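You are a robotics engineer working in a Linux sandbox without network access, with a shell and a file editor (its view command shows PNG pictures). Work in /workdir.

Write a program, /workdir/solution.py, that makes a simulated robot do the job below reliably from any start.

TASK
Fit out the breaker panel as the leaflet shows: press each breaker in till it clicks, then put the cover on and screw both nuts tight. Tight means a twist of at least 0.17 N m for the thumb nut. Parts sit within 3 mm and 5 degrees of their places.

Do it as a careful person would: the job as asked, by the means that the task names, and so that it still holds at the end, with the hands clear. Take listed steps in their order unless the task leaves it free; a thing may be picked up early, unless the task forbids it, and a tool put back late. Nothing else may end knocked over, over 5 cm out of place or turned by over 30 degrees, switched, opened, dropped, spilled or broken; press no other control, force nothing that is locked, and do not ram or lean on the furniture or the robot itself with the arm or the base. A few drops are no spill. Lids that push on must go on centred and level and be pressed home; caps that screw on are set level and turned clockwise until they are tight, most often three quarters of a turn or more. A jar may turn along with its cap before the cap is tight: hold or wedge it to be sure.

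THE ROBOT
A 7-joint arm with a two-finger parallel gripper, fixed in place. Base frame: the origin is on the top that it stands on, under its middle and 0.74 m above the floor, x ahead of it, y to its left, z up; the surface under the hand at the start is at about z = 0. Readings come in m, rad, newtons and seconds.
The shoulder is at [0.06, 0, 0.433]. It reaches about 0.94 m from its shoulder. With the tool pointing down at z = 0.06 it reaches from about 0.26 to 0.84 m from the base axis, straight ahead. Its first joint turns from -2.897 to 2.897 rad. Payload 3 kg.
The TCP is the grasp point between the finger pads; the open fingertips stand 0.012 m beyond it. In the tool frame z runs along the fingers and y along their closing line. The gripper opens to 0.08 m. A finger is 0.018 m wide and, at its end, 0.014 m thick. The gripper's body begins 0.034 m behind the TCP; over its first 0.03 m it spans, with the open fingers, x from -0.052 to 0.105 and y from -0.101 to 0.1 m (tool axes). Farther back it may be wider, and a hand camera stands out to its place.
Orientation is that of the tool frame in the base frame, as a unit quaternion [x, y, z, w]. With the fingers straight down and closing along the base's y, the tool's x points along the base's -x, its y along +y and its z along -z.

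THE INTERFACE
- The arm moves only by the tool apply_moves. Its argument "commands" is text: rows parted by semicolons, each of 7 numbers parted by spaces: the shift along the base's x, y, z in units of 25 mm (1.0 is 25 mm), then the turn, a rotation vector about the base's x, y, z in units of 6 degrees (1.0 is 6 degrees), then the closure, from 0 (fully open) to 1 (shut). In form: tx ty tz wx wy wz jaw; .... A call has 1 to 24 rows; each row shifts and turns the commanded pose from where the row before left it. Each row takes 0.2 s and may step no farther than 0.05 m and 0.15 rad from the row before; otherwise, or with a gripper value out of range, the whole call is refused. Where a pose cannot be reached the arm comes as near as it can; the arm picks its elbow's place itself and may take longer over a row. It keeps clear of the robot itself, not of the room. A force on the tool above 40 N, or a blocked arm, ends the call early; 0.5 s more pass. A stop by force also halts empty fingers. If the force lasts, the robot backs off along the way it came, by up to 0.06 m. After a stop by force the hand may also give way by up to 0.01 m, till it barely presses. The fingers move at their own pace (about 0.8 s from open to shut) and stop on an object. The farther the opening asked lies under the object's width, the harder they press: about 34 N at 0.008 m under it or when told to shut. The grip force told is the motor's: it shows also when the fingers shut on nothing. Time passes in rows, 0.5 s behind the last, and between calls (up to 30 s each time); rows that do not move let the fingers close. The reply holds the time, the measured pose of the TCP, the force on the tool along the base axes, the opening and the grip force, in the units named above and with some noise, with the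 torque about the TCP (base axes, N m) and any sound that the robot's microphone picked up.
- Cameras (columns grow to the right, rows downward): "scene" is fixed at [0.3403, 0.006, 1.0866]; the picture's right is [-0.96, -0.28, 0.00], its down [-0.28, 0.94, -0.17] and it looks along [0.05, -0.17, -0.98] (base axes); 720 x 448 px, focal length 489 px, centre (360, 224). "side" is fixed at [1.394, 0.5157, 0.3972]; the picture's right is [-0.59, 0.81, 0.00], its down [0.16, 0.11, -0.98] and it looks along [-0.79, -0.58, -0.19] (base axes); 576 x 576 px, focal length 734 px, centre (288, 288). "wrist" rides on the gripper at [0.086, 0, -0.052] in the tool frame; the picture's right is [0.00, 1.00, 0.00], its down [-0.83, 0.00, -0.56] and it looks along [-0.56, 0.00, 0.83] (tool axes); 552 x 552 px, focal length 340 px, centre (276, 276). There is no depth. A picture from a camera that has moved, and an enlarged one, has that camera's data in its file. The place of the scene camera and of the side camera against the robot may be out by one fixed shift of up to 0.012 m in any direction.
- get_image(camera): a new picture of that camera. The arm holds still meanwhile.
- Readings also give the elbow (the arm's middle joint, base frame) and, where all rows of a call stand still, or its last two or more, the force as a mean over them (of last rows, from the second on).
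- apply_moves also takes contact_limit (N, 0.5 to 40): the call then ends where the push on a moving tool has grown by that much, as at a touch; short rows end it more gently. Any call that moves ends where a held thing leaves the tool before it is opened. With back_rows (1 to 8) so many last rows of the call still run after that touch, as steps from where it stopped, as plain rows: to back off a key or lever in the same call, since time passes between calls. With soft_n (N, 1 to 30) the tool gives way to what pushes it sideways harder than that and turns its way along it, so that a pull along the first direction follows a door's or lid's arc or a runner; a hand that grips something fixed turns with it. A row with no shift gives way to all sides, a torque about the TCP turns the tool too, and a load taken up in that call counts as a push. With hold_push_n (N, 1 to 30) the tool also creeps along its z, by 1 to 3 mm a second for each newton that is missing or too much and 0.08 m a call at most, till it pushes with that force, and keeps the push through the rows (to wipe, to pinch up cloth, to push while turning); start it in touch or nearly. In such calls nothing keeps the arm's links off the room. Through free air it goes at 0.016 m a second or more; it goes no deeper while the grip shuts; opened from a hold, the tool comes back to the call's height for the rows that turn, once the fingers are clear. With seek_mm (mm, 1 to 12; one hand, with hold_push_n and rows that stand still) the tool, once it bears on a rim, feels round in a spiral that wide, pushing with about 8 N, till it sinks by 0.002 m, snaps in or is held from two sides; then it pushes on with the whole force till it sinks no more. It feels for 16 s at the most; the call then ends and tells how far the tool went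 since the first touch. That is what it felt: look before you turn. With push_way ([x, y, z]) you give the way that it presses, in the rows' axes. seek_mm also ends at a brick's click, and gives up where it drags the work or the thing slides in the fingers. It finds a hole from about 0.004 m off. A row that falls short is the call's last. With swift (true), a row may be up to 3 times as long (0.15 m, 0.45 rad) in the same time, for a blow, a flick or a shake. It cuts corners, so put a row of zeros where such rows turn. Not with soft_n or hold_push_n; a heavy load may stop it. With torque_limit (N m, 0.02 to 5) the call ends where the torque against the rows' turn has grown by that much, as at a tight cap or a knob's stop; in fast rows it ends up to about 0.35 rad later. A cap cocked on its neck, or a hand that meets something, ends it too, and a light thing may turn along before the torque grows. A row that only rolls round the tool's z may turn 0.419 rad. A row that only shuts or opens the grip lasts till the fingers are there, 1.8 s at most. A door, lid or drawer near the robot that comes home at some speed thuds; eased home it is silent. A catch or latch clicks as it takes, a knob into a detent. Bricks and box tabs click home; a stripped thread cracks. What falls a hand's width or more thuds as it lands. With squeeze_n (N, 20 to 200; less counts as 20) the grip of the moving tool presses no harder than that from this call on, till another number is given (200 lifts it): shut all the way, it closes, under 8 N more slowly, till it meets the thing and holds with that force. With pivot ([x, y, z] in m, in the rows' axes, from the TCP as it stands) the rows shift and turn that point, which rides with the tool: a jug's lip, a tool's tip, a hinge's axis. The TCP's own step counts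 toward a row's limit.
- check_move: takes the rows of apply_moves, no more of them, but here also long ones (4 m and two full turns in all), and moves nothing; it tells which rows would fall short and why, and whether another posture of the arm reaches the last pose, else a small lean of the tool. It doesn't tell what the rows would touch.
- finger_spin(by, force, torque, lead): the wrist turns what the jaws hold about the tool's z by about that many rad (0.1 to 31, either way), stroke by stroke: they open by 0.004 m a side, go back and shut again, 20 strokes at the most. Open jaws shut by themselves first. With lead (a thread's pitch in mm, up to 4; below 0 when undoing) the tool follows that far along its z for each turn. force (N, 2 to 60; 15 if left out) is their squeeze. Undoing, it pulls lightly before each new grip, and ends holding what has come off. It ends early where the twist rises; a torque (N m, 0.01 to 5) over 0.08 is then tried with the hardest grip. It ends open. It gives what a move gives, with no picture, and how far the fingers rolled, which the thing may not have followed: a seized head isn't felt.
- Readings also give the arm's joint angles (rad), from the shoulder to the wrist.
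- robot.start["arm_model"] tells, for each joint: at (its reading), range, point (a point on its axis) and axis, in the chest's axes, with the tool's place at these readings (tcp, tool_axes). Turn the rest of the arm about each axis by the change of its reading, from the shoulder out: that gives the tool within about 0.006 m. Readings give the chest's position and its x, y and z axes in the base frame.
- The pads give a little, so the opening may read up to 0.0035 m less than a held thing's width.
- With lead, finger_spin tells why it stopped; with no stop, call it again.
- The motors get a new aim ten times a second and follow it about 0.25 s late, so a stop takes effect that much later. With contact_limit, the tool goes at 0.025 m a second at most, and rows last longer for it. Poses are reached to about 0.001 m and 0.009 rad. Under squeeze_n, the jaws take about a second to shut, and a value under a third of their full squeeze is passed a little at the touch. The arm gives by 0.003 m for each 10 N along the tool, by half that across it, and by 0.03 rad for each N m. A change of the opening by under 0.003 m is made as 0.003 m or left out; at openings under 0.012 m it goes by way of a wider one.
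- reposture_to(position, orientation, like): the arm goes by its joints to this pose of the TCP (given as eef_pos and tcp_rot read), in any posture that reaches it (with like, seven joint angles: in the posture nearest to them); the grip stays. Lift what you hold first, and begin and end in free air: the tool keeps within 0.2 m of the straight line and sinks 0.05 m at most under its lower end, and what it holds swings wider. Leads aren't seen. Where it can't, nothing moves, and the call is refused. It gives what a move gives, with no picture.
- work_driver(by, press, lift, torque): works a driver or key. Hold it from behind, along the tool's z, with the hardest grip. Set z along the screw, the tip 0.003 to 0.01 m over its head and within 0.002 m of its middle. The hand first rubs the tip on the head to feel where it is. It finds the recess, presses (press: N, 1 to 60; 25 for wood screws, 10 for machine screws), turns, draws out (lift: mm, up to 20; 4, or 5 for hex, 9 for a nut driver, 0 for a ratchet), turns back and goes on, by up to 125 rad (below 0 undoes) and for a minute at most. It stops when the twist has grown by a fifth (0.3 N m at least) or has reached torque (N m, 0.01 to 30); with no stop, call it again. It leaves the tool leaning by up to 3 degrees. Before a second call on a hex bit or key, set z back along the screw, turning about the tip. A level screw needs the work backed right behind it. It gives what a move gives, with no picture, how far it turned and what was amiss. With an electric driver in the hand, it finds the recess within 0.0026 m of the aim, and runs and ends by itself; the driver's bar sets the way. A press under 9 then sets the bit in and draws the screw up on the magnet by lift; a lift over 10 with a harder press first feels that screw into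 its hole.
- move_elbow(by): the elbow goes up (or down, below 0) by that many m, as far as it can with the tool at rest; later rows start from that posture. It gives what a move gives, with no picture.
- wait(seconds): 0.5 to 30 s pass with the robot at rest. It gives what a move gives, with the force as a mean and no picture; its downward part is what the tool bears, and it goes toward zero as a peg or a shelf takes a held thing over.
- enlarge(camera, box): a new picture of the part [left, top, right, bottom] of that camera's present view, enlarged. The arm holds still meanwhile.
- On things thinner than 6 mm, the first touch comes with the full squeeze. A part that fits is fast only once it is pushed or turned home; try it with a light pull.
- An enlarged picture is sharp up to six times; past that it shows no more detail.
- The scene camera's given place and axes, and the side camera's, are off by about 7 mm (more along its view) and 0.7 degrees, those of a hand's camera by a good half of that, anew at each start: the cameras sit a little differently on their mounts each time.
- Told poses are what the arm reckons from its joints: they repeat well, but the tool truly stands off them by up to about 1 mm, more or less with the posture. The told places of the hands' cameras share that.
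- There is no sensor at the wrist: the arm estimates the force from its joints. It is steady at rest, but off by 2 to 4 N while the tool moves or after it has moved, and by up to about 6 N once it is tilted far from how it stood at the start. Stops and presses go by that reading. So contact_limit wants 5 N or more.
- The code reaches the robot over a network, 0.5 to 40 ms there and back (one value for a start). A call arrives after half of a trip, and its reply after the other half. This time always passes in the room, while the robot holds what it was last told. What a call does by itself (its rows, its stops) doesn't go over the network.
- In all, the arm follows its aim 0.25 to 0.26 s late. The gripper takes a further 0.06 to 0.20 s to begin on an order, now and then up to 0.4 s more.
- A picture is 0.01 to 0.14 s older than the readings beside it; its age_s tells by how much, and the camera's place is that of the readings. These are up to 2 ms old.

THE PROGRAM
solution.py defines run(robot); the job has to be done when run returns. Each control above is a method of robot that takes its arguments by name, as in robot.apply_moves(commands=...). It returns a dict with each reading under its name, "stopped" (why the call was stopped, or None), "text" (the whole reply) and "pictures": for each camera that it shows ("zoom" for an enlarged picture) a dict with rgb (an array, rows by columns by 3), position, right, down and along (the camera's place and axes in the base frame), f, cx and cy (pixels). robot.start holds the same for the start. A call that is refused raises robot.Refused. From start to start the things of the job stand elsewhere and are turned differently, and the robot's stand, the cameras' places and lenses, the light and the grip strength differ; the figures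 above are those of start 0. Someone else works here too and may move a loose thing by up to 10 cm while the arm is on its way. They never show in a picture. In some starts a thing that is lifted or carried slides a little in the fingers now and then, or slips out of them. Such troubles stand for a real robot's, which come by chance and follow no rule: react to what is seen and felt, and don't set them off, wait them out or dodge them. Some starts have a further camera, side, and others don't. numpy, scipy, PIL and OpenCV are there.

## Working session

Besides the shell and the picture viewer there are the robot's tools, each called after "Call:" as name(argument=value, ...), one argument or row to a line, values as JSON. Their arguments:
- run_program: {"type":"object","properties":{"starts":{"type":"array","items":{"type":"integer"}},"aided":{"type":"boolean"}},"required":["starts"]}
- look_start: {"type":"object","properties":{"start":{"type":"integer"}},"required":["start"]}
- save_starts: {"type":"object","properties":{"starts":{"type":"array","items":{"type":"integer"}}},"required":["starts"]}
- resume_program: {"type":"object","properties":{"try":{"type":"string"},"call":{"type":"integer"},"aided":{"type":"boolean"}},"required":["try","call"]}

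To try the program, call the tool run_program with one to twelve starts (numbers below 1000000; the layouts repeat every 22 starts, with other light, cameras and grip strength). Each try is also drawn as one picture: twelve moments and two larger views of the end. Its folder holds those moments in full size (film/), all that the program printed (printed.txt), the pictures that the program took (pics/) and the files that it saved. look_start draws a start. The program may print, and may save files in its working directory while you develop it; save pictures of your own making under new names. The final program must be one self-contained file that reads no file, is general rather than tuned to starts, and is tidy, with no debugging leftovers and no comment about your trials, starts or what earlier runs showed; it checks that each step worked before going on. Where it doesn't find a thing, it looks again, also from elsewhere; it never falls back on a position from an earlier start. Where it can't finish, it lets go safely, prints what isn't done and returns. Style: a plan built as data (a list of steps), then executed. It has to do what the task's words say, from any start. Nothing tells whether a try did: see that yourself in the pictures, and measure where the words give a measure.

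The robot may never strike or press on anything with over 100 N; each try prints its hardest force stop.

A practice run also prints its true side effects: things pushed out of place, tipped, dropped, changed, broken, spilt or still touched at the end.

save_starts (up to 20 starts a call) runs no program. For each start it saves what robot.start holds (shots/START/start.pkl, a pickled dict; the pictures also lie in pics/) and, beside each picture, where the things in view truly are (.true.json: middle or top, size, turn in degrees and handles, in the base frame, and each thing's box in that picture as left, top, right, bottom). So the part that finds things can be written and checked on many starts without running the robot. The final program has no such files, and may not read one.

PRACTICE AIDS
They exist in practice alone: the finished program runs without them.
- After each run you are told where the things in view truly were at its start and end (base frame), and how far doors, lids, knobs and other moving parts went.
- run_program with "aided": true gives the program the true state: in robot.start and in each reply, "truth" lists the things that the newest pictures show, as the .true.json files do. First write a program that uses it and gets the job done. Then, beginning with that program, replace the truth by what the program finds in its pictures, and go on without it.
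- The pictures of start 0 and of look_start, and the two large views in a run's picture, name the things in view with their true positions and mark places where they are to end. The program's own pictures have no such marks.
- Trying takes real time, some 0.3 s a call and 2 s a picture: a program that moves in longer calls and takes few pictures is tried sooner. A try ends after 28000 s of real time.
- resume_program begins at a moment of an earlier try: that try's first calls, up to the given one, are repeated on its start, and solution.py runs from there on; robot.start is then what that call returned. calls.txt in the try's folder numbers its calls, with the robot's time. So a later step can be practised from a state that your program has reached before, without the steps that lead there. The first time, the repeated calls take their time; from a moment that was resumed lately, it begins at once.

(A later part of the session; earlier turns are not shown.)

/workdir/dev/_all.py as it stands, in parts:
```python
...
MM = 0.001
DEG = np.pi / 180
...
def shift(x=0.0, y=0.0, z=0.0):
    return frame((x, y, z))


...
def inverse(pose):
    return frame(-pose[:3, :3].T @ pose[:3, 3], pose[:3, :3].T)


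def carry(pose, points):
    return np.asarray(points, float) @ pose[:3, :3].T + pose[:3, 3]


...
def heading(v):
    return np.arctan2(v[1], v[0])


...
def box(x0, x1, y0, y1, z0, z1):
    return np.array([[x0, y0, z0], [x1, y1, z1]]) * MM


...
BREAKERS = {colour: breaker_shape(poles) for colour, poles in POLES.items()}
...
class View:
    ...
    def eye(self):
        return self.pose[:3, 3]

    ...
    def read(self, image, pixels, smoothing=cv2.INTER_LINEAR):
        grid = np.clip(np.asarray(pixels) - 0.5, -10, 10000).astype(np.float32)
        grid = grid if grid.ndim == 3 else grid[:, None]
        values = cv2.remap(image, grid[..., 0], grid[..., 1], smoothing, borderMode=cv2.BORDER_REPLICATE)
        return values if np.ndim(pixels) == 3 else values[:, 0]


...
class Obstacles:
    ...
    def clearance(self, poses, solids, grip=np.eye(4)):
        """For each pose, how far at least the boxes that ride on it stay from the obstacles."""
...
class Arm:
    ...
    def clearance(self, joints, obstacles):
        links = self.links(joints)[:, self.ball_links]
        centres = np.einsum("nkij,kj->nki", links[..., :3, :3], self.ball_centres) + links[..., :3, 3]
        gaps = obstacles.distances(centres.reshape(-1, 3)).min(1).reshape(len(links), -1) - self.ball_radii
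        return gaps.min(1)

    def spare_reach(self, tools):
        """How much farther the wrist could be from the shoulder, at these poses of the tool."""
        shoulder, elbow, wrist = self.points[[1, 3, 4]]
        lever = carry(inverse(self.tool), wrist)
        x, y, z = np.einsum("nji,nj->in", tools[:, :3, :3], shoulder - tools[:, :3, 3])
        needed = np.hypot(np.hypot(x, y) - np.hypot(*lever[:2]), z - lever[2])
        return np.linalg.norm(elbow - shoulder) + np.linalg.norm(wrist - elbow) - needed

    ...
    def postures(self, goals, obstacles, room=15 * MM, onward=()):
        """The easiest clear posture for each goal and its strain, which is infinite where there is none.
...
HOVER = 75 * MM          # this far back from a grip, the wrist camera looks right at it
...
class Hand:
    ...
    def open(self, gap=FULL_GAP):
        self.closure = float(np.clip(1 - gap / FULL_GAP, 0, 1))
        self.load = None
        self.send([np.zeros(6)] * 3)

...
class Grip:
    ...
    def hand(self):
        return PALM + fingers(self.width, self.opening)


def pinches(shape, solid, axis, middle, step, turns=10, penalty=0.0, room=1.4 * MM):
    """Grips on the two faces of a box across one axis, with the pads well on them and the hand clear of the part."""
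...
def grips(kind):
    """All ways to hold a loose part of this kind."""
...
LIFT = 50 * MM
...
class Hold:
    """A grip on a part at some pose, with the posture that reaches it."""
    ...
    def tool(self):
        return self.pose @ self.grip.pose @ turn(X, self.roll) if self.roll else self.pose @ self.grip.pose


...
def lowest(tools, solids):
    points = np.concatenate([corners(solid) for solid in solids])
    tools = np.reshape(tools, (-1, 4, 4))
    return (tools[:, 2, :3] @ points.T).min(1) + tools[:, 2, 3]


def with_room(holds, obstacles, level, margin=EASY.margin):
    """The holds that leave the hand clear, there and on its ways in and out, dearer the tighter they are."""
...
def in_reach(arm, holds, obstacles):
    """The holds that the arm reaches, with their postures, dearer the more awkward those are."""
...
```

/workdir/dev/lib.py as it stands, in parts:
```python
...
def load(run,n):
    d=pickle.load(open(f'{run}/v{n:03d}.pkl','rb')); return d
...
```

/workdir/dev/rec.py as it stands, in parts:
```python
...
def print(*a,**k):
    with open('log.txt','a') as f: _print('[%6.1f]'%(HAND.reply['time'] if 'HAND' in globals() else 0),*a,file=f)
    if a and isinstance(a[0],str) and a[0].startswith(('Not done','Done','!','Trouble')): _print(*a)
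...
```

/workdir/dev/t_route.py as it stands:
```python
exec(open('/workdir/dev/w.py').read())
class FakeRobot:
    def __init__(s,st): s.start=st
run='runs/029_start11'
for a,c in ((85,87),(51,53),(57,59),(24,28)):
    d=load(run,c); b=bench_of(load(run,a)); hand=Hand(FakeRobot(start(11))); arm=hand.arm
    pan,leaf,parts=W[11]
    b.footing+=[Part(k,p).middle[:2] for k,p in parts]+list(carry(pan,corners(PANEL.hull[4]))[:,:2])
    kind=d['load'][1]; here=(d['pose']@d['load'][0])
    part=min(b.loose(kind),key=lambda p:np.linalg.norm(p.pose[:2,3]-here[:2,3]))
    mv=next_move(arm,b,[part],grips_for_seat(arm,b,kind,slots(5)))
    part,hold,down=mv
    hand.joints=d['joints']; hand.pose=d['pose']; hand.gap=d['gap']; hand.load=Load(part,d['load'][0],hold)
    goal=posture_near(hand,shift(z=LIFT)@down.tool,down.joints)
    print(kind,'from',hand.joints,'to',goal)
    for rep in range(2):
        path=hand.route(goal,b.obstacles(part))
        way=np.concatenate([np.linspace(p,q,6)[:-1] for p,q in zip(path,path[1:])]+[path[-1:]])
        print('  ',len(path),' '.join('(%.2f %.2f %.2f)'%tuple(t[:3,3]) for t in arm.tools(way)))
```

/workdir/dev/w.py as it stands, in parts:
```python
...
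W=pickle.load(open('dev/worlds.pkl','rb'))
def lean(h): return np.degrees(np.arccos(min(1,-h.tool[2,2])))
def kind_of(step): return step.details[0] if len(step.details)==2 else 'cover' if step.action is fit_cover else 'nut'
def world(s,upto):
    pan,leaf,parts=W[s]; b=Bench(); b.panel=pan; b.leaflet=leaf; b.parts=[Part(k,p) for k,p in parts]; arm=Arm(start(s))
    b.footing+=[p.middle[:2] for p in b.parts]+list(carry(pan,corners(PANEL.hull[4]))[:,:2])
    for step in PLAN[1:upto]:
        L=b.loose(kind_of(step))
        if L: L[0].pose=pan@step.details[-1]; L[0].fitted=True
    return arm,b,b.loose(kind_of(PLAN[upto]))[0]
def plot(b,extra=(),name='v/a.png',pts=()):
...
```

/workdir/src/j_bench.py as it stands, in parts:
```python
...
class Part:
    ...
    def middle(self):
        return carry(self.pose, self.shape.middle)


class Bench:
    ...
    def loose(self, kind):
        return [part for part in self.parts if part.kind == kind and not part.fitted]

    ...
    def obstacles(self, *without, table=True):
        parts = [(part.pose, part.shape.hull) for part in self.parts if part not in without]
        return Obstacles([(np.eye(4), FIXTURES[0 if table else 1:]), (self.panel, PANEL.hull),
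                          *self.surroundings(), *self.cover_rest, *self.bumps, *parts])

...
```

```bash
cd /workdir && python3 - <<'EOF'
import re
for f in ('dev/w.py','dev/t_plan.py'):
    s=open(f).read()
    s=re.sub(r"b\.footing\+=.*","b.edges=E[s]",s)
    if f=='dev/w.py': s=s.replace("def lean(h)","E=pickle.load(open('dev/edges.pkl','rb'))\ndef lean(h)")
    open(f,'w').write(s)
s=open('dev/t_route.py').read()
s=re.sub(r"b\.footing\+=.*","b.edges=E[11]",s).replace("b.obstacles(part))","b.obstacles(part),b.depth)").replace("        path=hand.route","        t0=time.time(); path=hand.route").replace("print('  ',len(path),","print('  %.1fs'%(time.time()-t0),len(path),")
open('dev/t_route.py','w').write(s)
EOF
export OMP_NUM_THREADS=1 OPENBLAS_NUM_THREADS=1; (python3 dev/t_plan.py 12 2 6 7 10 15 16 17 > /tmp/pa.txt 2>&1 &) ; python3 dev/t_route.py; python3 dev/t_plan.py 18 19 20 21 11 > /tmp/pb.txt 2>&1; sleep 100; cat /tmp/pa.txt /tmp/pb.txt | grep -v "nut    FIT\|cover  FIT" | cut -c1-210
```

```text
green from [ 1.758  0.66  -0.216  2.201 -2.389  0.206 -3.353] to [1.459 0.919 0.021 1.603 0.357 1.617 0.255]
  0.3s 4 (0.07 0.48 0.07) (0.07 0.48 0.08) (0.06 0.49 0.09) (0.06 0.49 0.10) (0.06 0.48 0.11) (0.06 0.48 0.12) (0.07 0.48 0.11) (0.08 0.47 0.11) (0.07 0.47 0.10) (0.06 0.47 0.10) (0.05 0.48 0.09) (0.04 0.48 0.09) (0.04 0.48 0.09) (0.03 0.48 0.09) (0.03 0.48 0.10) (0.03 0.48 0.12)
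  0.3s 4 (0.07 0.48 0.07) (0.07 0.48 0.08) (0.06 0.49 0.09) (0.06 0.49 0.10) (0.06 0.48 0.11) (0.06 0.48 0.12) (0.07 0.48 0.11) (0.08 0.47 0.11) (0.07 0.47 0.10) (0.06 0.47 0.10) (0.05 0.48 0.09) (0.04 0.48 0.09) (0.04 0.48 0.09) (0.03 0.48 0.09) (0.03 0.48 0.10) (0.03 0.48 0.12)
blue from [ 1.414  0.684  0.084  2.154  1.227  0.496 -2.51 ] to [ 1.768  0.947  0.007  1.542 -0.282  1.673 -0.19 ]
  0.3s 3 (0.07 0.52 0.07) (0.06 0.52 0.08) (0.05 0.53 0.08) (0.05 0.52 0.09) (0.05 0.52 0.09) (0.05 0.51 0.10) (0.03 0.50 0.09) (0.01 0.48 0.09) (0.01 0.47 0.10) (0.01 0.47 0.10) (0.02 0.48 0.12)
  0.3s 3 (0.07 0.52 0.07) (0.05 0.51 0.07) (0.03 0.50 0.07) (0.03 0.47 0.07) (0.04 0.45 0.08) (0.06 0.42 0.09) (0.05 0.43 0.09) (0.04 0.44 0.10) (0.04 0.45 0.10) (0.03 0.46 0.11) (0.02 0.48 0.12)
blue from [ 0.555  1.248  1.028  2.316 -2.313  1.047  1.904] to [1.566 0.661 0.052 2.162 0.125 0.565 0.276]
  1.0s 4 (-0.03 0.50 0.07) (-0.01 0.49 0.06) (0.01 0.49 0.07) (0.02 0.49 0.08) (0.03 0.49 0.09) (0.03 0.49 0.11) (0.03 0.48 0.10) (0.03 0.47 0.09) (0.03 0.47 0.09) (0.03 0.48 0.10) (0.03 0.49 0.11) (0.02 0.49 0.10) (0.02 0.49 0.09) (0.02 0.49 0.08) (0.02 0.49 0.08) (0.03 0.49 0.07)
  0.9s 4 (-0.03 0.50 0.07) (-0.01 0.49 0.06) (0.01 0.49 0.07) (0.02 0.49 0.08) (0.03 0.49 0.09) (0.03 0.49 0.11) (0.03 0.48 0.10) (0.03 0.47 0.09) (0.03 0.47 0.09) (0.03 0.48 0.10) (0.03 0.49 0.11) (0.02 0.49 0.10) (0.02 0.49 0.09) (0.02 0.49 0.08) (0.02 0.49 0.08) (0.03 0.49 0.07)
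red from [ 1.689  0.531  0.017  2.456 -1.511  0.517 -3.457] to [ 1.124  0.674 -0.014  2.131  0.98   1.224  0.316]
  0.5s 4 (0.03 0.40 0.08) (0.04 0.42 0.08) (0.06 0.42 0.09) (0.06 0.43 0.09) (0.07 0.42 0.09) (0.06 0.42 0.10) (0.08 0.41 0.10) (0.09 0.40 0.10) (0.10 0.41 0.10) (0.11 0.42 0.11) (0.11 0.44 0.12) (0.11 0.44 0.12) (0.12 0.44 0.12) (0.12 0.44 0.12) (0.12 0.44 0.12) (0.13 0.45 0.12)
  0.4s 4 (0.03 0.40 0.08) (0.04 0.42 0.08) (0.06 0.42 0.09) (0.06 0.43 0.09) (0.07 0.42 0.09) (0.06 0.42 0.10) (0.08 0.41 0.10) (0.09 0.40 0.10) (0.10 0.41 0.10) (0.11 0.42 0.11) (0.11 0.44 0.12) (0.11 0.44 0.12) (0.12 0.44 0.12) (0.12 0.44 0.12) (0.12 0.44 0.12) (0.13 0.45 0.12)
start 12 leaflet [ -0.6  174.6   -0.54]
   red    [r(-0.29,0.11) w44 l29 c1.4 -> upz l60 c6.7 dq1.3] FIT r(0.06,-0.33) w44 l0 c0.0 5.1s
   green  [g(-0.17,-0.25) w44 l20 c1.8 -> upz l70 c4.4 dq3.7] FIT g(-0.20,-0.28) w44 l0 c0.0 4.1s
   blue   [b(-0.14,-0.12) w76 l45 c2.3 -> upz l45 c4.5 dq2.0] FIT b(-0.20,-0.24) w44 l0 c0.0 3.3s
   green  [g(-0.17,0.09) w44 l10 c1.9 -> upx l9 c5.5 dq1.1] [g(-0.20,-0.24) w44 l29 c1.4 -> upz l60 c3.0 dq3.1] FIT g(-0.20,-0.24) w44 l0 c0.0 8.6s
   yellow [y(0.12,-0.20) w76 l29 c1.7 -> upz l60 c3.6 dq2.9] FIT y(-0.20,-0.24) w44 l0 c0.0 3.4s
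   blue   [b(-0.02,-0.22) w44 l30 c2.4 -> upz l60 c3.8 dq1.8] FIT b(-0.09,-0.24) w44 l0 c0.0 3.2s
   nut    [n(0.03,-0.13) w24 l14 c0.9 -> upz l15 c1.2 dq0.2] FIT n(0.03,-0.23) w24 l0 c0.3 14.7s
start 2 leaflet [-19.73 172.24  -0.27]
   red    [r(-0.31,-0.09) w44 l30 c1.3 -> upz l60 c5.6 dq3.1] FIT r(-0.12,-0.16) w44 l0 c0.1 2.8s
   green  [g(-0.23,-0.21) w44 l30 c1.5 -> upz l60 c3.6 dq3.5] FIT g(-0.20,-0.18) w44 l0 c0.1 2.8s
   blue   [b(-0.06,-0.27) w44 l20 c1.8 -> upz l70 c3.1 dq1.4] FIT b(-0.17,-0.24) w44 l0 c0.2 3.0s
   green  [g(-0.32,0.15) w65 l30 c1.2 -> upx l30 c3.8 dq1.1] [g(-0.17,-0.21) w44 l29 c1.4 -> upz l60 c2.8 dq3.0] FIT g(-0.17,-0.21) w44 l0 c0.4 8.3s
   yellow [y(-0.21,0.09) w76 l30 c1.9 -> upz l60 c3.9 dq2.3] FIT y(-0.17,-0.21) w44 l0 c0.5 2.2s
   blue   [b(-0.34,-0.19) w44 l20 c1.6 -> upz l70 c3.4 dq2.4] FIT b(-0.20,-0.21) w44 l0 c0.7 2.7s
   nut    [n(-0.15,-0.05) w24 l20 c1.5 -> upz l20 c1.9 dq0.3] FIT n(-0.18,-0.21) w24 l0 c0.3 10.9s
start 6 leaflet [-21.1  172.31  -0.22]
   red    [r(-0.29,-0.00) w65 l0 c0.8 -> upx l0 c6.1 dq1.4] [r(0.04,-0.33) w44 l29 c1.3 -> upz l60 c4.6 dq2.9] FIT r(0.28,0.12) w44 l0 c0.0 11.8s
   green  [g(-0.27,-0.11) w44 l30 c1.6 -> upz l60 c5.3 dq1.5] FIT g(-0.27,-0.12) w44 l0 c0.0 3.9s
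   blue   FIT b(-0.16,0.02) w44 l0 c0.9 0.1s
   green  [g(-0.32,0.14) w65 l29 c2.5 -> upx l29 c7.2 dq1.1] [g(-0.24,-0.11) w44 l20 c1.6 -> upz l70 c5.1 dq2.3] FIT g(-0.24,-0.10) w44 l0 c0.0 7.5s
   yellow [y(-0.17,0.10) w65 l0 c1.0 -> upx l0 c5.6 dq0.2] [y(-0.24,-0.10) w44 l29 c1.5 -> upz l60 c4.9 dq1.2] FIT y(-0.24,-0.10) w44 l0 c0.0 7.9s
   blue   [b(-0.12,-0.24) w44 l20 c1.6 -> upz l70 c3.1 dq2.2] FIT b(-0.18,-0.24) w44 l0 c0.0 2.6s
start 7 leaflet [ 10.92 172.57   1.18]
   red    [r(-0.24,-0.23) w44 l30 c1.3 -> upz l60 c4.1 dq2.4] FIT r(-0.26,-0.32) w44 l0 c0.0 3.0s
   green  [g(0.00,-0.20) w44 l30 c1.4 -> upz l60 c4.4 dq3.1] FIT g(0.07,-0.24) w44 l0 c0.5 3.4s
   blue   [b(-0.30,-0.10) w44 l20 c3.0 -> upz l70 c6.2 dq3.2] FIT b(-0.26,-0.32) w44 l0 c0.0 2.6s
   green  [g(-0.10,-0.22) w44 l29 c1.7 -> upz l60 c2.5 dq1.4] FIT g(-0.11,-0.23) w44 l0 c0.0 2.2s
   yellow [y(-0.22,0.10) w44 l20 c1.6 -> upz l70 c3.0 dq3.0] FIT y(-0.20,-0.23) w44 l0 c0.1 2.3s
   blue   [b(-0.33,0.11) w44 l30 c1.4 -> upz l60 c2.8 dq1.6] FIT b(-0.20,-0.23) w44 l0 c0.3 3.4s
start 10 leaflet [-20.35 154.04   0.18]
   red    [r(-0.32,-0.09) w44 l19 c1.4 -> upz l70 c4.1 dq1.4] FIT r(-0.02,-0.28) w44 l0 c0.0 4.6s
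   green  [g(-0.18,-0.24) w44 l29 c1.8 -> upz l60 c3.1 dq1.4] FIT g(-0.06,-0.25) w44 l0 c0.0 4.4s
   blue   [b(-0.29,0.06) w76 l29 c2.1 -> upz l60 c4.1 dq1.2] FIT b(-0.06,-0.25) w44 l0 c0.0 3.4s
   green  [g(-0.30,-0.19) w44 l29 c2.8 -> upz l60 c4.3 dq1.7] FIT g(-0.06,-0.25) w44 l0 c0.0 2.7s
   yellow [y(0.10,-0.16) w44 l30 c1.4 -> upz l60 c2.3 dq3.3] FIT y(-0.02,-0.22) w44 l0 c0.0 2.9s
   blue   [b(-0.18,0.07) w76 l0 c2.3 -> upx l0 c4.5 dq0.9] [b(-0.03,-0.22) w44 l29 c1.4 -> upz l60 c2.2 dq2.9] FIT b(-0.03,-0.22) w44 l0 c0.0 8.0s
start 15 leaflet [-20.86 172.03  -0.2 ]
   red    [r(-0.33,0.01) w44 l30 c1.3 -> upz l60 c4.9 dq2.4] FIT r(0.28,0.19) w44 l0 c0.0 3.8s
   green  [g(-0.21,-0.04) w52 l0 c1.5 -> upx l0 c6.7 dq2.0] [g(-0.21,-0.06) w44 l29 c1.4 -> upz l60 c5.0 dq2.6] FIT g(-0.21,-0.06) w44 l0 c0.1 9.9s
   blue   [b(-0.11,-0.20) w44 l30 c1.5 -> upz l60 c4.1 dq3.4] FIT b(-0.06,-0.27) w44 l0 c0.2 4.0s
   green  [g(-0.22,0.10) w65 l15 c1.0 -> upx l15 c4.6 dq1.0] [g(-0.06,-0.27) w44 l29 c1.4 -> upz l60 c4.0 dq2.9] FIT g(-0.06,-0.27) w44 l0 c0.2 9.0s
   yellow [y(-0.23,-0.18) w44 l30 c1.3 -> upz l60 c2.2 dq2.4] FIT y(-0.20,-0.21) w44 l0 c0.1 3.4s
   blue   [b(-0.01,0.12) w76 l15 c2.1 -> upx l14 c4.0 dq0.9] [b(-0.20,-0.21) w44 l29 c1.4 -> upz l60 c2.4 dq2.4] FIT b(-0.20,-0.21) w44 l0 c0.2 6.3s
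   nut    [n(-0.00,-0.13) w24 l15 c1.0 -> upz l15 c1.8 dq0.2] FIT n(-0.13,-0.22) w24 l0 c0.3 14.4s
start 16 leaflet [ -7.44 167.84   1.48]
   red    [r(-0.20,-0.23) w44 l20 c1.3 -> upz l70 c4.9 dq1.6] FIT r(0.07,-0.24) w44 l0 c0.1 2.5s
   green  [g(-0.06,-0.26) w44 l20 c1.9 -> upz l70 c4.6 dq1.5] FIT g(-0.18,-0.27) w44 l0 c0.0 3.0s
   blue   [b(-0.05,-0.15) w44 l30 c1.6 -> upz l60 c2.5 dq1.4] FIT b(-0.06,-0.22) w44 l0 c0.0 3.5s
   green  [g(-0.30,0.11) w44 l30 c2.0 -> upz l60 c3.2 dq1.5] FIT g(-0.12,-0.22) w44 l0 c0.0 2.9s
   yellow [y(-0.31,-0.16) w65 l0 c0.8 -> upx l0 c2.6 dq0.9] [y(-0.14,-0.22) w44 l29 c1.3 -> upz l60 c2.6 dq2.7] FIT y(-0.14,-0.22) w44 l0 c0.0 9.2s
   blue   [b(-0.29,-0.04) w44 l30 c1.5 -> upz l60 c2.5 dq1.5] FIT b(-0.14,-0.22) w44 l0 c0.0 2.2s
   nut    [n(-0.08,0.12) w24 l9 c1.4 -> upz l9 c2.0 dq0.7] FIT n(-0.09,-0.23) w24 l0 c0.3 9.1s
start 17 leaflet [102.59 155.55  -4.92]
   red    [r(-0.19,0.17) w44 l30 c1.4 -> upz l60 c3.0 dq1.5] FIT r(0.00,-0.25) w44 l0 c0.0 2.7s
   green  [g(-0.20,-0.11) w44 l19 c3.4 -> upz l70 c4.9 dq2.9] FIT g(0.00,-0.25) w44 l0 c0.0 2.1s
   blue   [b(-0.19,-0.22) w44 l30 c1.4 -> upz l60 c2.7 dq2.5] FIT b(0.00,-0.25) w44 l0 c0.0 3.2s
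   green  [g(-0.32,-0.09) w65 l14 c1.8 -> upx l15 c3.9 dq1.0] [g(-0.13,-0.25) w44 l30 c1.4 -> upz l60 c2.5 dq2.0] FIT g(-0.13,-0.25) w44 l0 c0.0 10.1s
   yellow [y(-0.30,0.02) w44 l30 c1.3 -> upz l60 c2.7 dq1.8] FIT y(-0.13,-0.25) w44 l0 c0.0 2.9s
   blue   [b(-0.33,-0.24) w65 l14 c1.0 -> upx l15 c3.5 dq0.9] [b(-0.13,-0.25) w44 l29 c1.8 -> upz l60 c2.9 dq1.3] FIT b(-0.13,-0.25) w44 l0 c0.0 7.1s
   nut    [n(-0.06,-0.11) w24 l10 c1.1 -> upz l9 c1.5 dq0.2] FIT n(-0.06,-0.23) w24 l0 c0.3 10.3s
   nut    [n(0.06,-0.11) w24 l15 c0.8 -> upz l15 c1.2 dq0.3] FIT n(0.03,-0.23) w24 l0 c0.3 13.0s
start 18 leaflet [-20.72 172.39  -0.28]
   red    [r(-0.30,-0.06) w44 l20 c1.3 -> upz l70 c4.7 dq2.3] FIT r(-0.30,-0.33) w44 l0 c0.0 5.1s
   green  [g(-0.27,-0.15) w76 l30 c3.1 -> upz l60 c5.5 dq2.9] FIT g(-0.25,-0.24) w44 l0 c0.1 3.4s
   blue   FIT b(-0.08,-0.12) w44 l0 c0.3 0.1s
   green  [g(-0.08,-0.29) w44 l30 c1.4 -> upz l60 c3.0 dq3.0] FIT g(-0.21,-0.24) w44 l0 c0.3 3.7s
   yellow [y(-0.19,-0.07) w44 l29 c1.6 -> upz l60 c2.9 dq3.5] FIT y(-0.21,-0.20) w44 l0 c0.4 5.1s
   blue   [b(-0.30,0.13) w65 l15 c1.1 -> upx l15 c3.2 dq0.8] [b(-0.21,-0.20) w44 l29 c1.4 -> upz l60 c2.7 dq2.9] FIT b(-0.21,-0.20) w44 l0 c0.5 10.4s
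   nut    [n(-0.16,0.07) w24 l9 c0.6 -> upz l9 c1.3 dq0.5] FIT n(-0.21,-0.19) w24 l0 c0.3 14.3s
start 19 leaflet [  8.32 175.27  -1.08]
   red    [r(-0.30,-0.24) w65 l0 c0.8 -> upx l0 c3.6 dq1.6] [r(0.08,-0.22) w44 l29 c1.3 -> upz l60 c3.1 dq2.9] FIT r(0.08,-0.22) w44 l0 c0.0 10.5s
   green  [g(-0.18,0.09) w65 l29 c1.5 -> upx l29 c4.9 dq1.2] [g(0.08,-0.22) w44 l29 c1.4 -> upz l60 c3.1 dq3.0] FIT g(0.08,-0.22) w44 l0 c0.0 12.3s
   blue   [b(-0.32,-0.09) w44 l30 c1.4 -> upz l60 c3.5 dq1.5] FIT b(0.08,-0.22) w44 l0 c0.0 5.0s
   green  STUCK 0.5s
   yellow [y(-0.09,-0.25) w44 l30 c1.5 -> upz l60 c2.4 dq1.4] FIT y(-0.01,-0.24) w44 l0 c0.0 4.9s
   blue   [b(-0.18,-0.02) w65 l0 c1.0 -> upx l0 c3.3 dq1.0] [b(0.00,-0.22) w44 l29 c1.4 -> upz l60 c2.2 dq2.8] FIT b(0.00,-0.22) w44 l0 c0.0 11.0s
   nut    [n(0.05,0.11) w24 l15 c1.2 -> upz l15 c1.9 dq0.7] FIT n(0.03,-0.23) w24 l0 c0.3 12.7s
start 20 leaflet [ 52.19 168.71  -0.95]
   red    [r(-0.38,0.11) w65 l14 c0.8 -> upx l15 c5.0 dq0.9] [r(-0.32,-0.19) w44 l29 c1.3 -> upz l60 c4.8 dq2.4] FIT r(-0.32,-0.19) w44 l0 c0.0 9.1s
   green  [g(-0.22,0.14) w44 l30 c2.1 -> upz l60 c6.0 dq3.0] FIT g(-0.20,0.09) w44 l0 c0.0 2.3s
   blue   FIT b(0.00,-0.11) w44 l0 c0.2 0.1s
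   green  [g(-0.15,-0.29) w44 l30 c1.4 -> upz l60 c3.9 dq3.4] FIT g(-0.27,-0.30) w44 l0 c0.1 3.1s
   yellow [y(-0.23,-0.02) w44 l30 c1.3 -> upz l60 c4.4 dq2.7] FIT y(-0.27,-0.06) w44 l0 c0.3 2.4s
   blue   [b(-0.13,-0.17) w65 l15 c1.0 -> upx l15 c2.7 dq0.2] [b(-0.18,-0.22) w44 l29 c1.4 -> upz l60 c2.5 dq2.6] FIT b(-0.18,-0.22) w44 l0 c0.3 10.6s
   nut    [n(0.15,-0.09) w24 l9 c2.6 -> upz l9 c3.6 dq0.6] FIT n(-0.18,-0.21) w24 l0 c0.3 16.1s
start 21 leaflet [ 84.82 123.68   3.34]
   red    [r(-0.22,-0.20) w44 l20 c1.3 -> upz l70 c2.8 dq2.4] FIT r(-0.21,-0.26) w44 l0 c0.0 3.5s
   green  [g(-0.02,-0.27) w44 l30 c1.4 -> upz l60 c3.0 dq2.8] FIT g(-0.21,-0.26) w44 l0 c0.0 3.5s
   blue   [b(-0.38,0.04) w24 l30 c1.3 -> upz l30 c2.3 dq2.0] FIT b(-0.21,-0.26) w44 l0 c0.0 2.8s
   green  [g(-0.25,0.10) w65 l0 c1.1 -> upx l0 c4.0 dq0.6] [g(-0.21,-0.26) w44 l29 c1.8 -> upz l60 c3.2 dq4.0] FIT g(-0.21,-0.26) w44 l0 c0.0 10.3s
   yellow [y(0.03,-0.16) w65 l0 c0.8 -> upx l0 c3.1 dq0.8] [y(-0.21,-0.26) w44 l20 c1.3 -> upz l70 c3.1 dq2.0] FIT y(-0.21,-0.26) w44 l0 c0.0 11.3s
   blue   [b(-0.25,-0.07) w65 l0 c1.0 -> upx l0 c3.7 dq0.3] [b(-0.21,-0.26) w44 l29 c1.8 -> upz l60 c3.2 dq4.0] FIT b(-0.21,-0.26) w44 l0 c0.0 10.6s
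   nut    [n(-0.16,0.05) w24 l10 c0.7 -> upz l9 c1.2 dq0.4] FIT n(-0.17,-0.22) w24 l0 c0.3 15.6s
start 11 leaflet [  4.98 165.5   -2.38]
   red    [r(-0.19,-0.15) w65 l15 c0.8 -> upx l15 c5.5 dq1.2] [r(-0.17,-0.24) w44 l29 c1.4 -> upz l60 c4.5 dq3.6] FIT r(-0.20,-0.16) w44 l0 c0.0 6.8s
   green  [g(-0.35,-0.10) w44 l20 c1.8 -> upz l70 c5.1 dq2.0] FIT g(-0.20,-0.16) w44 l0 c0.1 2.5s
   blue   [b(-0.28,-0.25) w44 l30 c1.4 -> upz l60 c3.3 dq2.4] FIT b(-0.23,-0.27) w44 l0 c0.2 2.4s
   green  [g(-0.26,0.08) w65 l15 c1.0 -> upx l15 c4.3 dq0.7] [g(-0.23,-0.21) w44 l29 c1.5 -> upz l60 c3.3 dq3.5] FIT g(-0.23,-0.27) w44 l0 c0.4 7.3s
   yellow [y(-0.06,-0.18) w65 l14 c1.4 -> upx l15 c3.1 dq0.5] [y(-0.18,-0.22) w44 l29 c1.3 -> upz l60 c3.1 dq2.7] FIT y(-0.18,-0.22) w44 l0 c0.7 10.4s
   blue   [b(-0.23,-0.03) w65 l15 c1.0 -> upx l15 c2.9 dq0.3] [b(-0.20,-0.21) w44 l29 c1.4 -> upz l60 c3.2 dq2.6] FIT b(-0.20,-0.21) w44 l0 c0.9 11.6s
   nut    [n(0.13,0.11) w24 l10 c1.0 -> upz l9 c1.8 dq1.2] FIT n(-0.18,-0.21) w24 l0 c0.3 15.9s
```

```bash
cd /workdir && cat > dev/t_19.py <<'EOF'
exec(open('/workdir/dev/w.py').read())
arm,b,part=world(19,4)
L=b.loose('green'); print([p.middle for p in L], [p.middle for p in b.parts if p.fitted])
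far=max([p for p in b.parts if p.kind=='green'],key=lambda p:np.linalg.norm(carry(np.eye(4),p.middle)[:2]))
if far.fitted or np.linalg.norm(far.middle[:2])<.85:
    G=[Part(k,p) for k,p in W[19][2] if k=='green']; part.pose=max(G,key=lambda p:np.linalg.norm(p.middle[:2])).pose
print(part.middle, part.pose[:3,:3], carry(inverse(b.panel),part.middle), 'radial',np.degrees(heading(part.middle-[.06,0,0])))
for roll in (0,-10,10,-20,20):
  holds=[Hold(g,part.pose,g.cost,roll=roll*DEG) for g in grips('green') if part.pose[2,:3]@g.pose[:3,2]<-0.3]
  ok=with_room(holds,b.obstacles(part,table=False),b.level,.8*MM)
  sp=arm.spare_reach(np.array([h.tool for h in ok]))
  for w in sorted({h.grip.width for h in ok}):
    k=max((k for k,h in enumerate(ok) if h.grip.width==w),key=lambda k:sp[k]); h=ok[k]
    print('roll',roll,'w%.0f'%(w*1e3),'spare %.1f'%(sp[k]*1e3),'lean %.0f'%lean(h),h.tool[:3,3],h.tool[:3,2],'cost %.1f'%h.cost, len(in_reach(arm,[h],b.obstacles(part))))
cv2.imwrite('v/a.png',plot(b))
EOF
python3 dev/t_19.py
```

```text
[array([0.715, 0.247, 0.012])] [array([0.554, 0.207, 0.051]), array([0.536, 0.189, 0.051]), array([0.581, 0.234, 0.051])]
[0.845 0.299 0.011] [[ 0.    -0.619  0.785]
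 [ 0.001 -0.785 -0.619]
 [ 1.     0.001 -0.   ]] [-0.309  0.14   0.011] radial 20.858399508771715
roll 0 w44 spare -60.6 lean 10 [0.867 0.281 0.016] [ 0.136 -0.108 -0.985] cost 2.0 0
roll 0 w52 spare -24.1 lean 0 [0.813 0.277 0.019] [-0.    -0.001 -1.   ] cost 1.7 0
roll 0 w65 spare -6.4 lean 15 [0.828 0.285 0.019] [ 0.16   0.203 -0.966] cost 1.5 0
roll 0 w76 spare -12.1 lean 45 [0.823 0.316 0.023] [ 0.555 -0.438 -0.707] cost 2.6 0
roll -10 w52 spare -12.0 lean 10 [0.816 0.28  0.023] [ 0.136 -0.108 -0.985] cost 2.0 0
roll -10 w65 spare 2.6 lean 46 [0.849 0.312 0.023] [ 0.567  0.439 -0.697] cost 2.0 0
roll -10 w76 spare -38.9 lean 46 [0.823 0.316 0.023] [ 0.439 -0.568 -0.696] cost 2.9 0
roll 10 w52 spare -12.0 lean 10 [0.816 0.28  0.023] [ 0.136 -0.108 -0.985] cost 2.0 0
roll 10 w65 spare -168.5 lean 46 [0.83  0.288 0.023] [-0.295 -0.655 -0.696] cost 1.8 0
roll 10 w76 spare 7.8 lean 46 [0.823 0.316 0.023] [ 0.654 -0.295 -0.696] cost 2.9 0Traceback (most recent call last):
  File "/workdir/dev/t_19.py", line 11, in <module>
    sp=arm.spare_reach(np.array([h.tool for h in ok]))
  File "/workdir/dev/_all.py", line 670, in spare_reach
    x, y, z = np.einsum("nji,nj->in", tools[:, :3, :3], shoulder - tools[:, :3, 3])
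                                      ~~~~~^^^^^^^^^^^
IndexError: too many indices for array: array is 1-dimensional, but 3 were indexed
```

View /workdir/v/a.png

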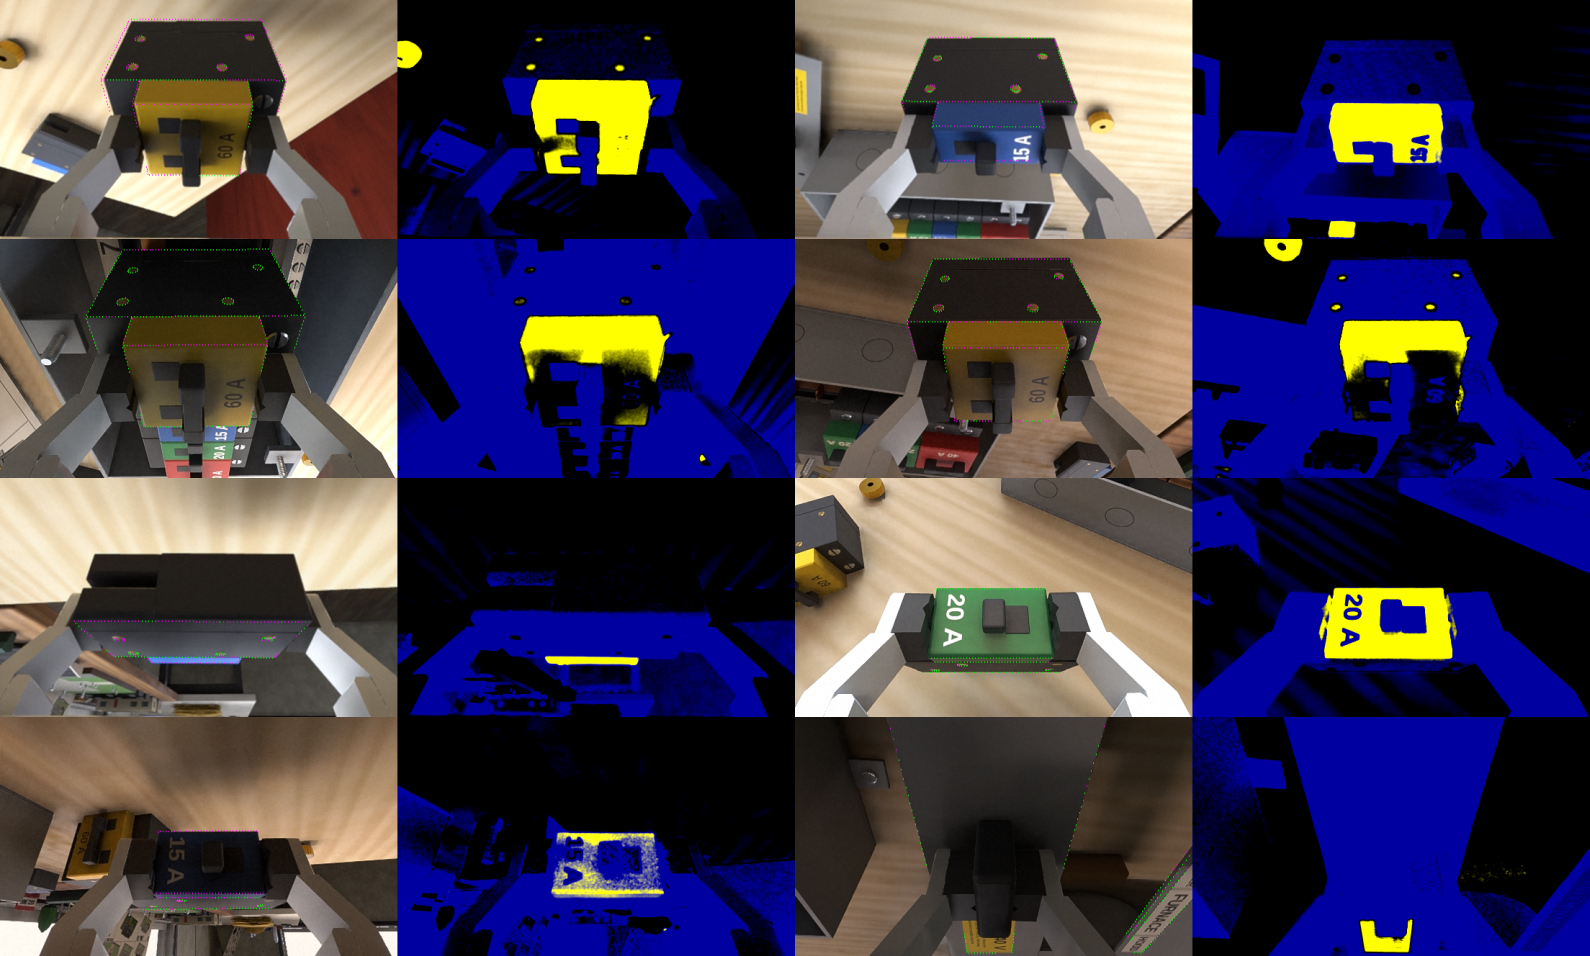

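```bash
cd /workdir && grep -A4 "roll -\?0.[01][1-9]" runs/029_start0/log.txt runs/028_start0/log.txt | cut -c1-200; cat > dev/t_19.py <<'EOF'
exec(open('/workdir/dev/w.py').read())
arm,b,part=world(19,4)
G=[Part(k,p) for k,p in W[19][2] if k=='green']; part.pose=max(G,key=lambda p:np.linalg.norm(p.middle[:2])).pose
shape=BREAKERS['green']; half=12.25; middle=np.array([0,0,.03]); found=[]
t0=time.time()
for y0, y1, top in ((-36, -22, 52), (22, 36, 52), (-22, -3, 65), (5, 22, 65)):
    found += pinches(shape, box(-half, half, y0, y1, 0, top), 2, middle, 4 * MM, 5, 0.3)
print(len(found),time.time()-t0)
holds=[Hold(g,part.pose,g.cost) for g in found if part.pose[2,:3]@g.pose[:3,2]<-0.3]
obs=b.obstacles(part,table=False)
T=np.array([h.tool for h in holds]); sp=arm.spare_reach(T)
for w in (.052,.065):
  for L in range(10,60,5):
    ks=[k for k,h in enumerate(holds) if abs(h.grip.width-w)<1e-3 and abs(lean(h)-L)<2 and h.tool[0,2]>0 and lowest(h.tool,h.grip.hand)[0]>b.level+2.2*MM]
    if not ks: continue
    hand=holds[ks[0]].grip.hand
    c0=obs.clearance(T[ks],hand); c1=obs.clearance(T[ks]@shift(z=-HOVER),hand); c2=obs.clearance(shift(z=LIFT)@T[ks],hand)
    j=np.argmax(np.minimum(np.minimum(c0,c1),sp[ks])); k=ks[j]
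    print(w,L,len(ks),'spare %.1f'%(sp[k]*1e3),'clear %.1f hover %.1f lift %.1f'%(c0[j]*1e3,c1[j]*1e3,c2[j]*1e3),'cost %.1f'%holds[k].cost,len(in_reach(arm,[holds[k]],b.obstacles(part))),'best clear',(c0.max()*1e3).round(1),'best spare',(sp[ks].max()*1e3).round(1))
EOF
python3 dev/t_19.py
```

```text
runs/029_start0/log.txt:[ 483.8] pick blue w 0.044 lean 5.276 cost 3.42 play 0.014 roll 0.087 at [ 0.6798 -0.4708  0.0123] 
runs/029_start0/log.txt-[ 493.4]   hover v 71 True 0.78 [-0.37  0.41  0.14 -0.17 -0.09  0.04]
runs/029_start0/log.txt-[ 500.9]   shut 0.045 34.1 [-0.3  1.3  0.8] [-0.12 -1.13  0.8  -0.2   0.31  0.18]
runs/029_start0/log.txt-[ 503.1]   slid? 0.564 0.799 [ 0.58 -0.54 -0.07 -4.45 -0.27  1.1 ]
runs/029_start0/log.txt-[ 503.1]   in hand v 72 0.799 345 [ 0.58 -0.54 -0.07 -4.45 -0.27  1.1 ] gap 0.044 [ 0.2  0.2 -2.2]
--
runs/028_start0/log.txt:[ 479.9] pick blue w 0.044 lean 5.204 cost 3.654 play 0.014 roll 0.087 at [ 0.6806 -0.4722  0.0122] 
runs/028_start0/log.txt-[ 491.5]   hover v 66 True 0.785 [-0.78 -1.56  0.66  0.05 -0.1   0.04]
runs/028_start0/log.txt-[ 498.8]   shut 0.044 34.2 [ 0.1 -0.2 -1. ] [-0.65 -0.69 -0.47 -0.04  0.2   0.41]
runs/028_start0/log.txt-[ 501.1]   slid? 0.612 0.817 [ 0.86 -0.41  0.7  -4.81  0.25  0.35]
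runs/028_start0/log.txt-[ 501.1]   in hand v 67 0.817 343 [ 0.86 -0.41  0.7  -4.81  0.25  0.35] gap 0.044 [-1.3 -0.3 -2.2]
2430 0.8419919013977051
0.052 10 2 spare -56.5 clear 40.0 hover 40.0 lift 40.0 cost 1.7 0 best clear 40.0 best spare -56.5
0.052 30 2 spare 30.2 clear -10.0 hover -4.4 lift 9.9 cost 1.7 1 best clear -10.0 best spare 30.2
0.052 35 1 spare 34.3 clear -18.2 hover -12.6 lift 3.1 cost 1.7 1 best clear -18.2 best spare 34.3
0.052 40 1 spare 37.3 clear -25.4 hover -18.0 lift -3.0 cost 1.7 1 best clear -25.4 best spare 37.3
0.052 45 1 spare 39.2 clear -31.7 hover -22.6 lift -8.5 cost 1.7 1 best clear -31.7 best spare 39.2
0.052 50 2 spare 40.3 clear -37.3 hover -27.3 lift -13.5 cost 1.7 1 best clear -37.3 best spare 40.3
0.065 10 14 spare -16.3 clear 27.8 hover 40.0 lift 38.0 cost 1.4 0 best clear 40.0 best spare -16.3
0.065 15 14 spare -6.4 clear 18.8 hover 32.0 lift 31.1 cost 1.5 0 best clear 40.0 best spare -6.4
0.065 20 12 spare 2.2 clear 8.2 hover 21.1 lift 23.6 cost 1.4 1 best clear 40.0 best spare 2.2
0.065 25 12 spare 9.2 clear 14.7 hover 7.9 lift 25.8 cost 1.4 0 best clear 40.0 best spare 9.2
0.065 30 10 spare 14.9 clear 4.8 hover -3.2 lift 16.6 cost 1.4 1 best clear 40.0 best spare 14.9
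0.065 35 6 spare -5.6 clear 29.6 hover 9.3 lift 33.4 cost 1.2 0 best clear 36.9 best spare 19.2
0.065 40 6 spare -2.3 clear 20.9 hover -1.8 lift 24.7 cost 1.3 0 best clear 28.6 best spare 22.2
0.065 45 5 spare -3.3 clear 17.0 hover -9.9 lift 20.8 cost 1.5 0 best clear 17.0 best spare 24.2
0.065 50 4 spare -2.0 clear 9.9 hover -19.1 lift 13.7 cost 1.5 0 best clear 9.9 best spare 25.4
0.065 55 2 spare 1.7 clear -0.3 hover -28.7 lift 3.5 cost 1.2 0 best clear -0.3 best spare 24.7
```

```bash
cd /workdir && cat >> dev/t_19.py <<'EOF'
print('----')
O=b.obstacles(part)
for L in (20,25,30):
    ks=[k for k,h in enumerate(holds) if abs(h.grip.width-.065)<1e-3 and abs(lean(h)-L)<2 and h.tool[0,2]>0 and lowest(h.tool,h.grip.hand)[0]>b.level+2.2*MM and sp[k]>0]
    for k in ks:
        h=holds[k]; hand=h.grip.hand
        j,s=arm.postures(h.tool,O,-1); j2,s2=arm.postures(h.tool,O)
        print(L,(h.grip.pose[:3,3]*1e3).round(0),h.tool[:3,0].round(1),'spare %.1f'%(sp[k]*1e3),'c %.1f h %.1f'%(obs.clearance(h.tool,hand)[0]*1e3,obs.clearance(h.tool@shift(z=-HOVER),hand)[0]*1e3),s,s2,j[0],(arm.clearance(j,O)*1e3).round(1),len(in_reach(arm,[h],O)))
print(arm.low,arm.high)
EOF
python3 dev/t_19.py | sed -n '/----/,$p'
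```

```text
----
20 [ 8. 22. 32.] [-0.6 -0.7 -0.3] spare 2.2 c 8.2 h 21.1 [1.717] [1.717] [ 0.319  1.574  0.036  0.62   0.251  0.67  -0.764] [66.3] 1
20 [ 8. 22. 32.] [0.6 0.7 0.3] spare 2.2 c 25.2 h 20.3 [inf] [inf] [-0.005  1.628  0.756  0.754 -0.801  0.667 -3.548] [67.1] 0
20 [12. 18. 32.] [-0.6 -0.7 -0.3] spare 0.3 c 12.8 h 25.7 [inf] [inf] [ 0.266  1.575  0.176  0.62   0.058  0.667 -0.703] [70.] 0
20 [12. 18. 32.] [0.6 0.7 0.3] spare 0.3 c 29.5 h 24.9 [inf] [inf] [ 0.004  1.628  0.76   0.74  -0.799  0.676 -3.548] [71.1] 0
25 [ 8. 22. 32.] [-0.6 -0.7 -0.4] spare 9.2 c -1.7 h 9.0 [0.735] [0.735] [ 0.255  1.509  0.165  0.784  0.205  0.511 -0.828] [57.4] 1
25 [ 8. 22. 32.] [0.6 0.7 0.4] spare 9.2 c 14.7 h 7.9 [inf] [inf] [-0.059  1.628  0.781  0.835 -0.828  0.555 -3.548] [54.7] 0
25 [12. 18. 32.] [-0.6 -0.7 -0.4] spare 7.5 c 2.8 h 13.5 [0.877] [0.877] [ 0.263  1.519  0.158  0.752  0.207  0.531 -0.82 ] [61.7] 1
25 [12. 18. 32.] [0.6 0.7 0.4] spare 7.5 c 19.0 h 12.4 [inf] [inf] [-0.05   1.628  0.785  0.821 -0.826  0.565 -3.548] [58.3] 0
30 [ 8. 22. 32.] [-0.5 -0.7 -0.5] spare 14.9 c -10.7 h -2.0 [0.464] [0.464] [ 0.321  1.48   0.049  0.844  0.575  0.437 -1.066] [52.3] 1
30 [ 8. 22. 32.] [0.5 0.7 0.5] spare 14.9 c 4.8 h -3.2 [1.607] [1.607] [ 0.442  1.499 -0.19   0.809  0.911  0.513  1.973] [54.8] 1
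[-2.762 -1.628 -2.762  0.62  -2.762 -0.476 -3.548] [2.762 1.628 2.762 2.937 2.762 3.024 1.977]
```

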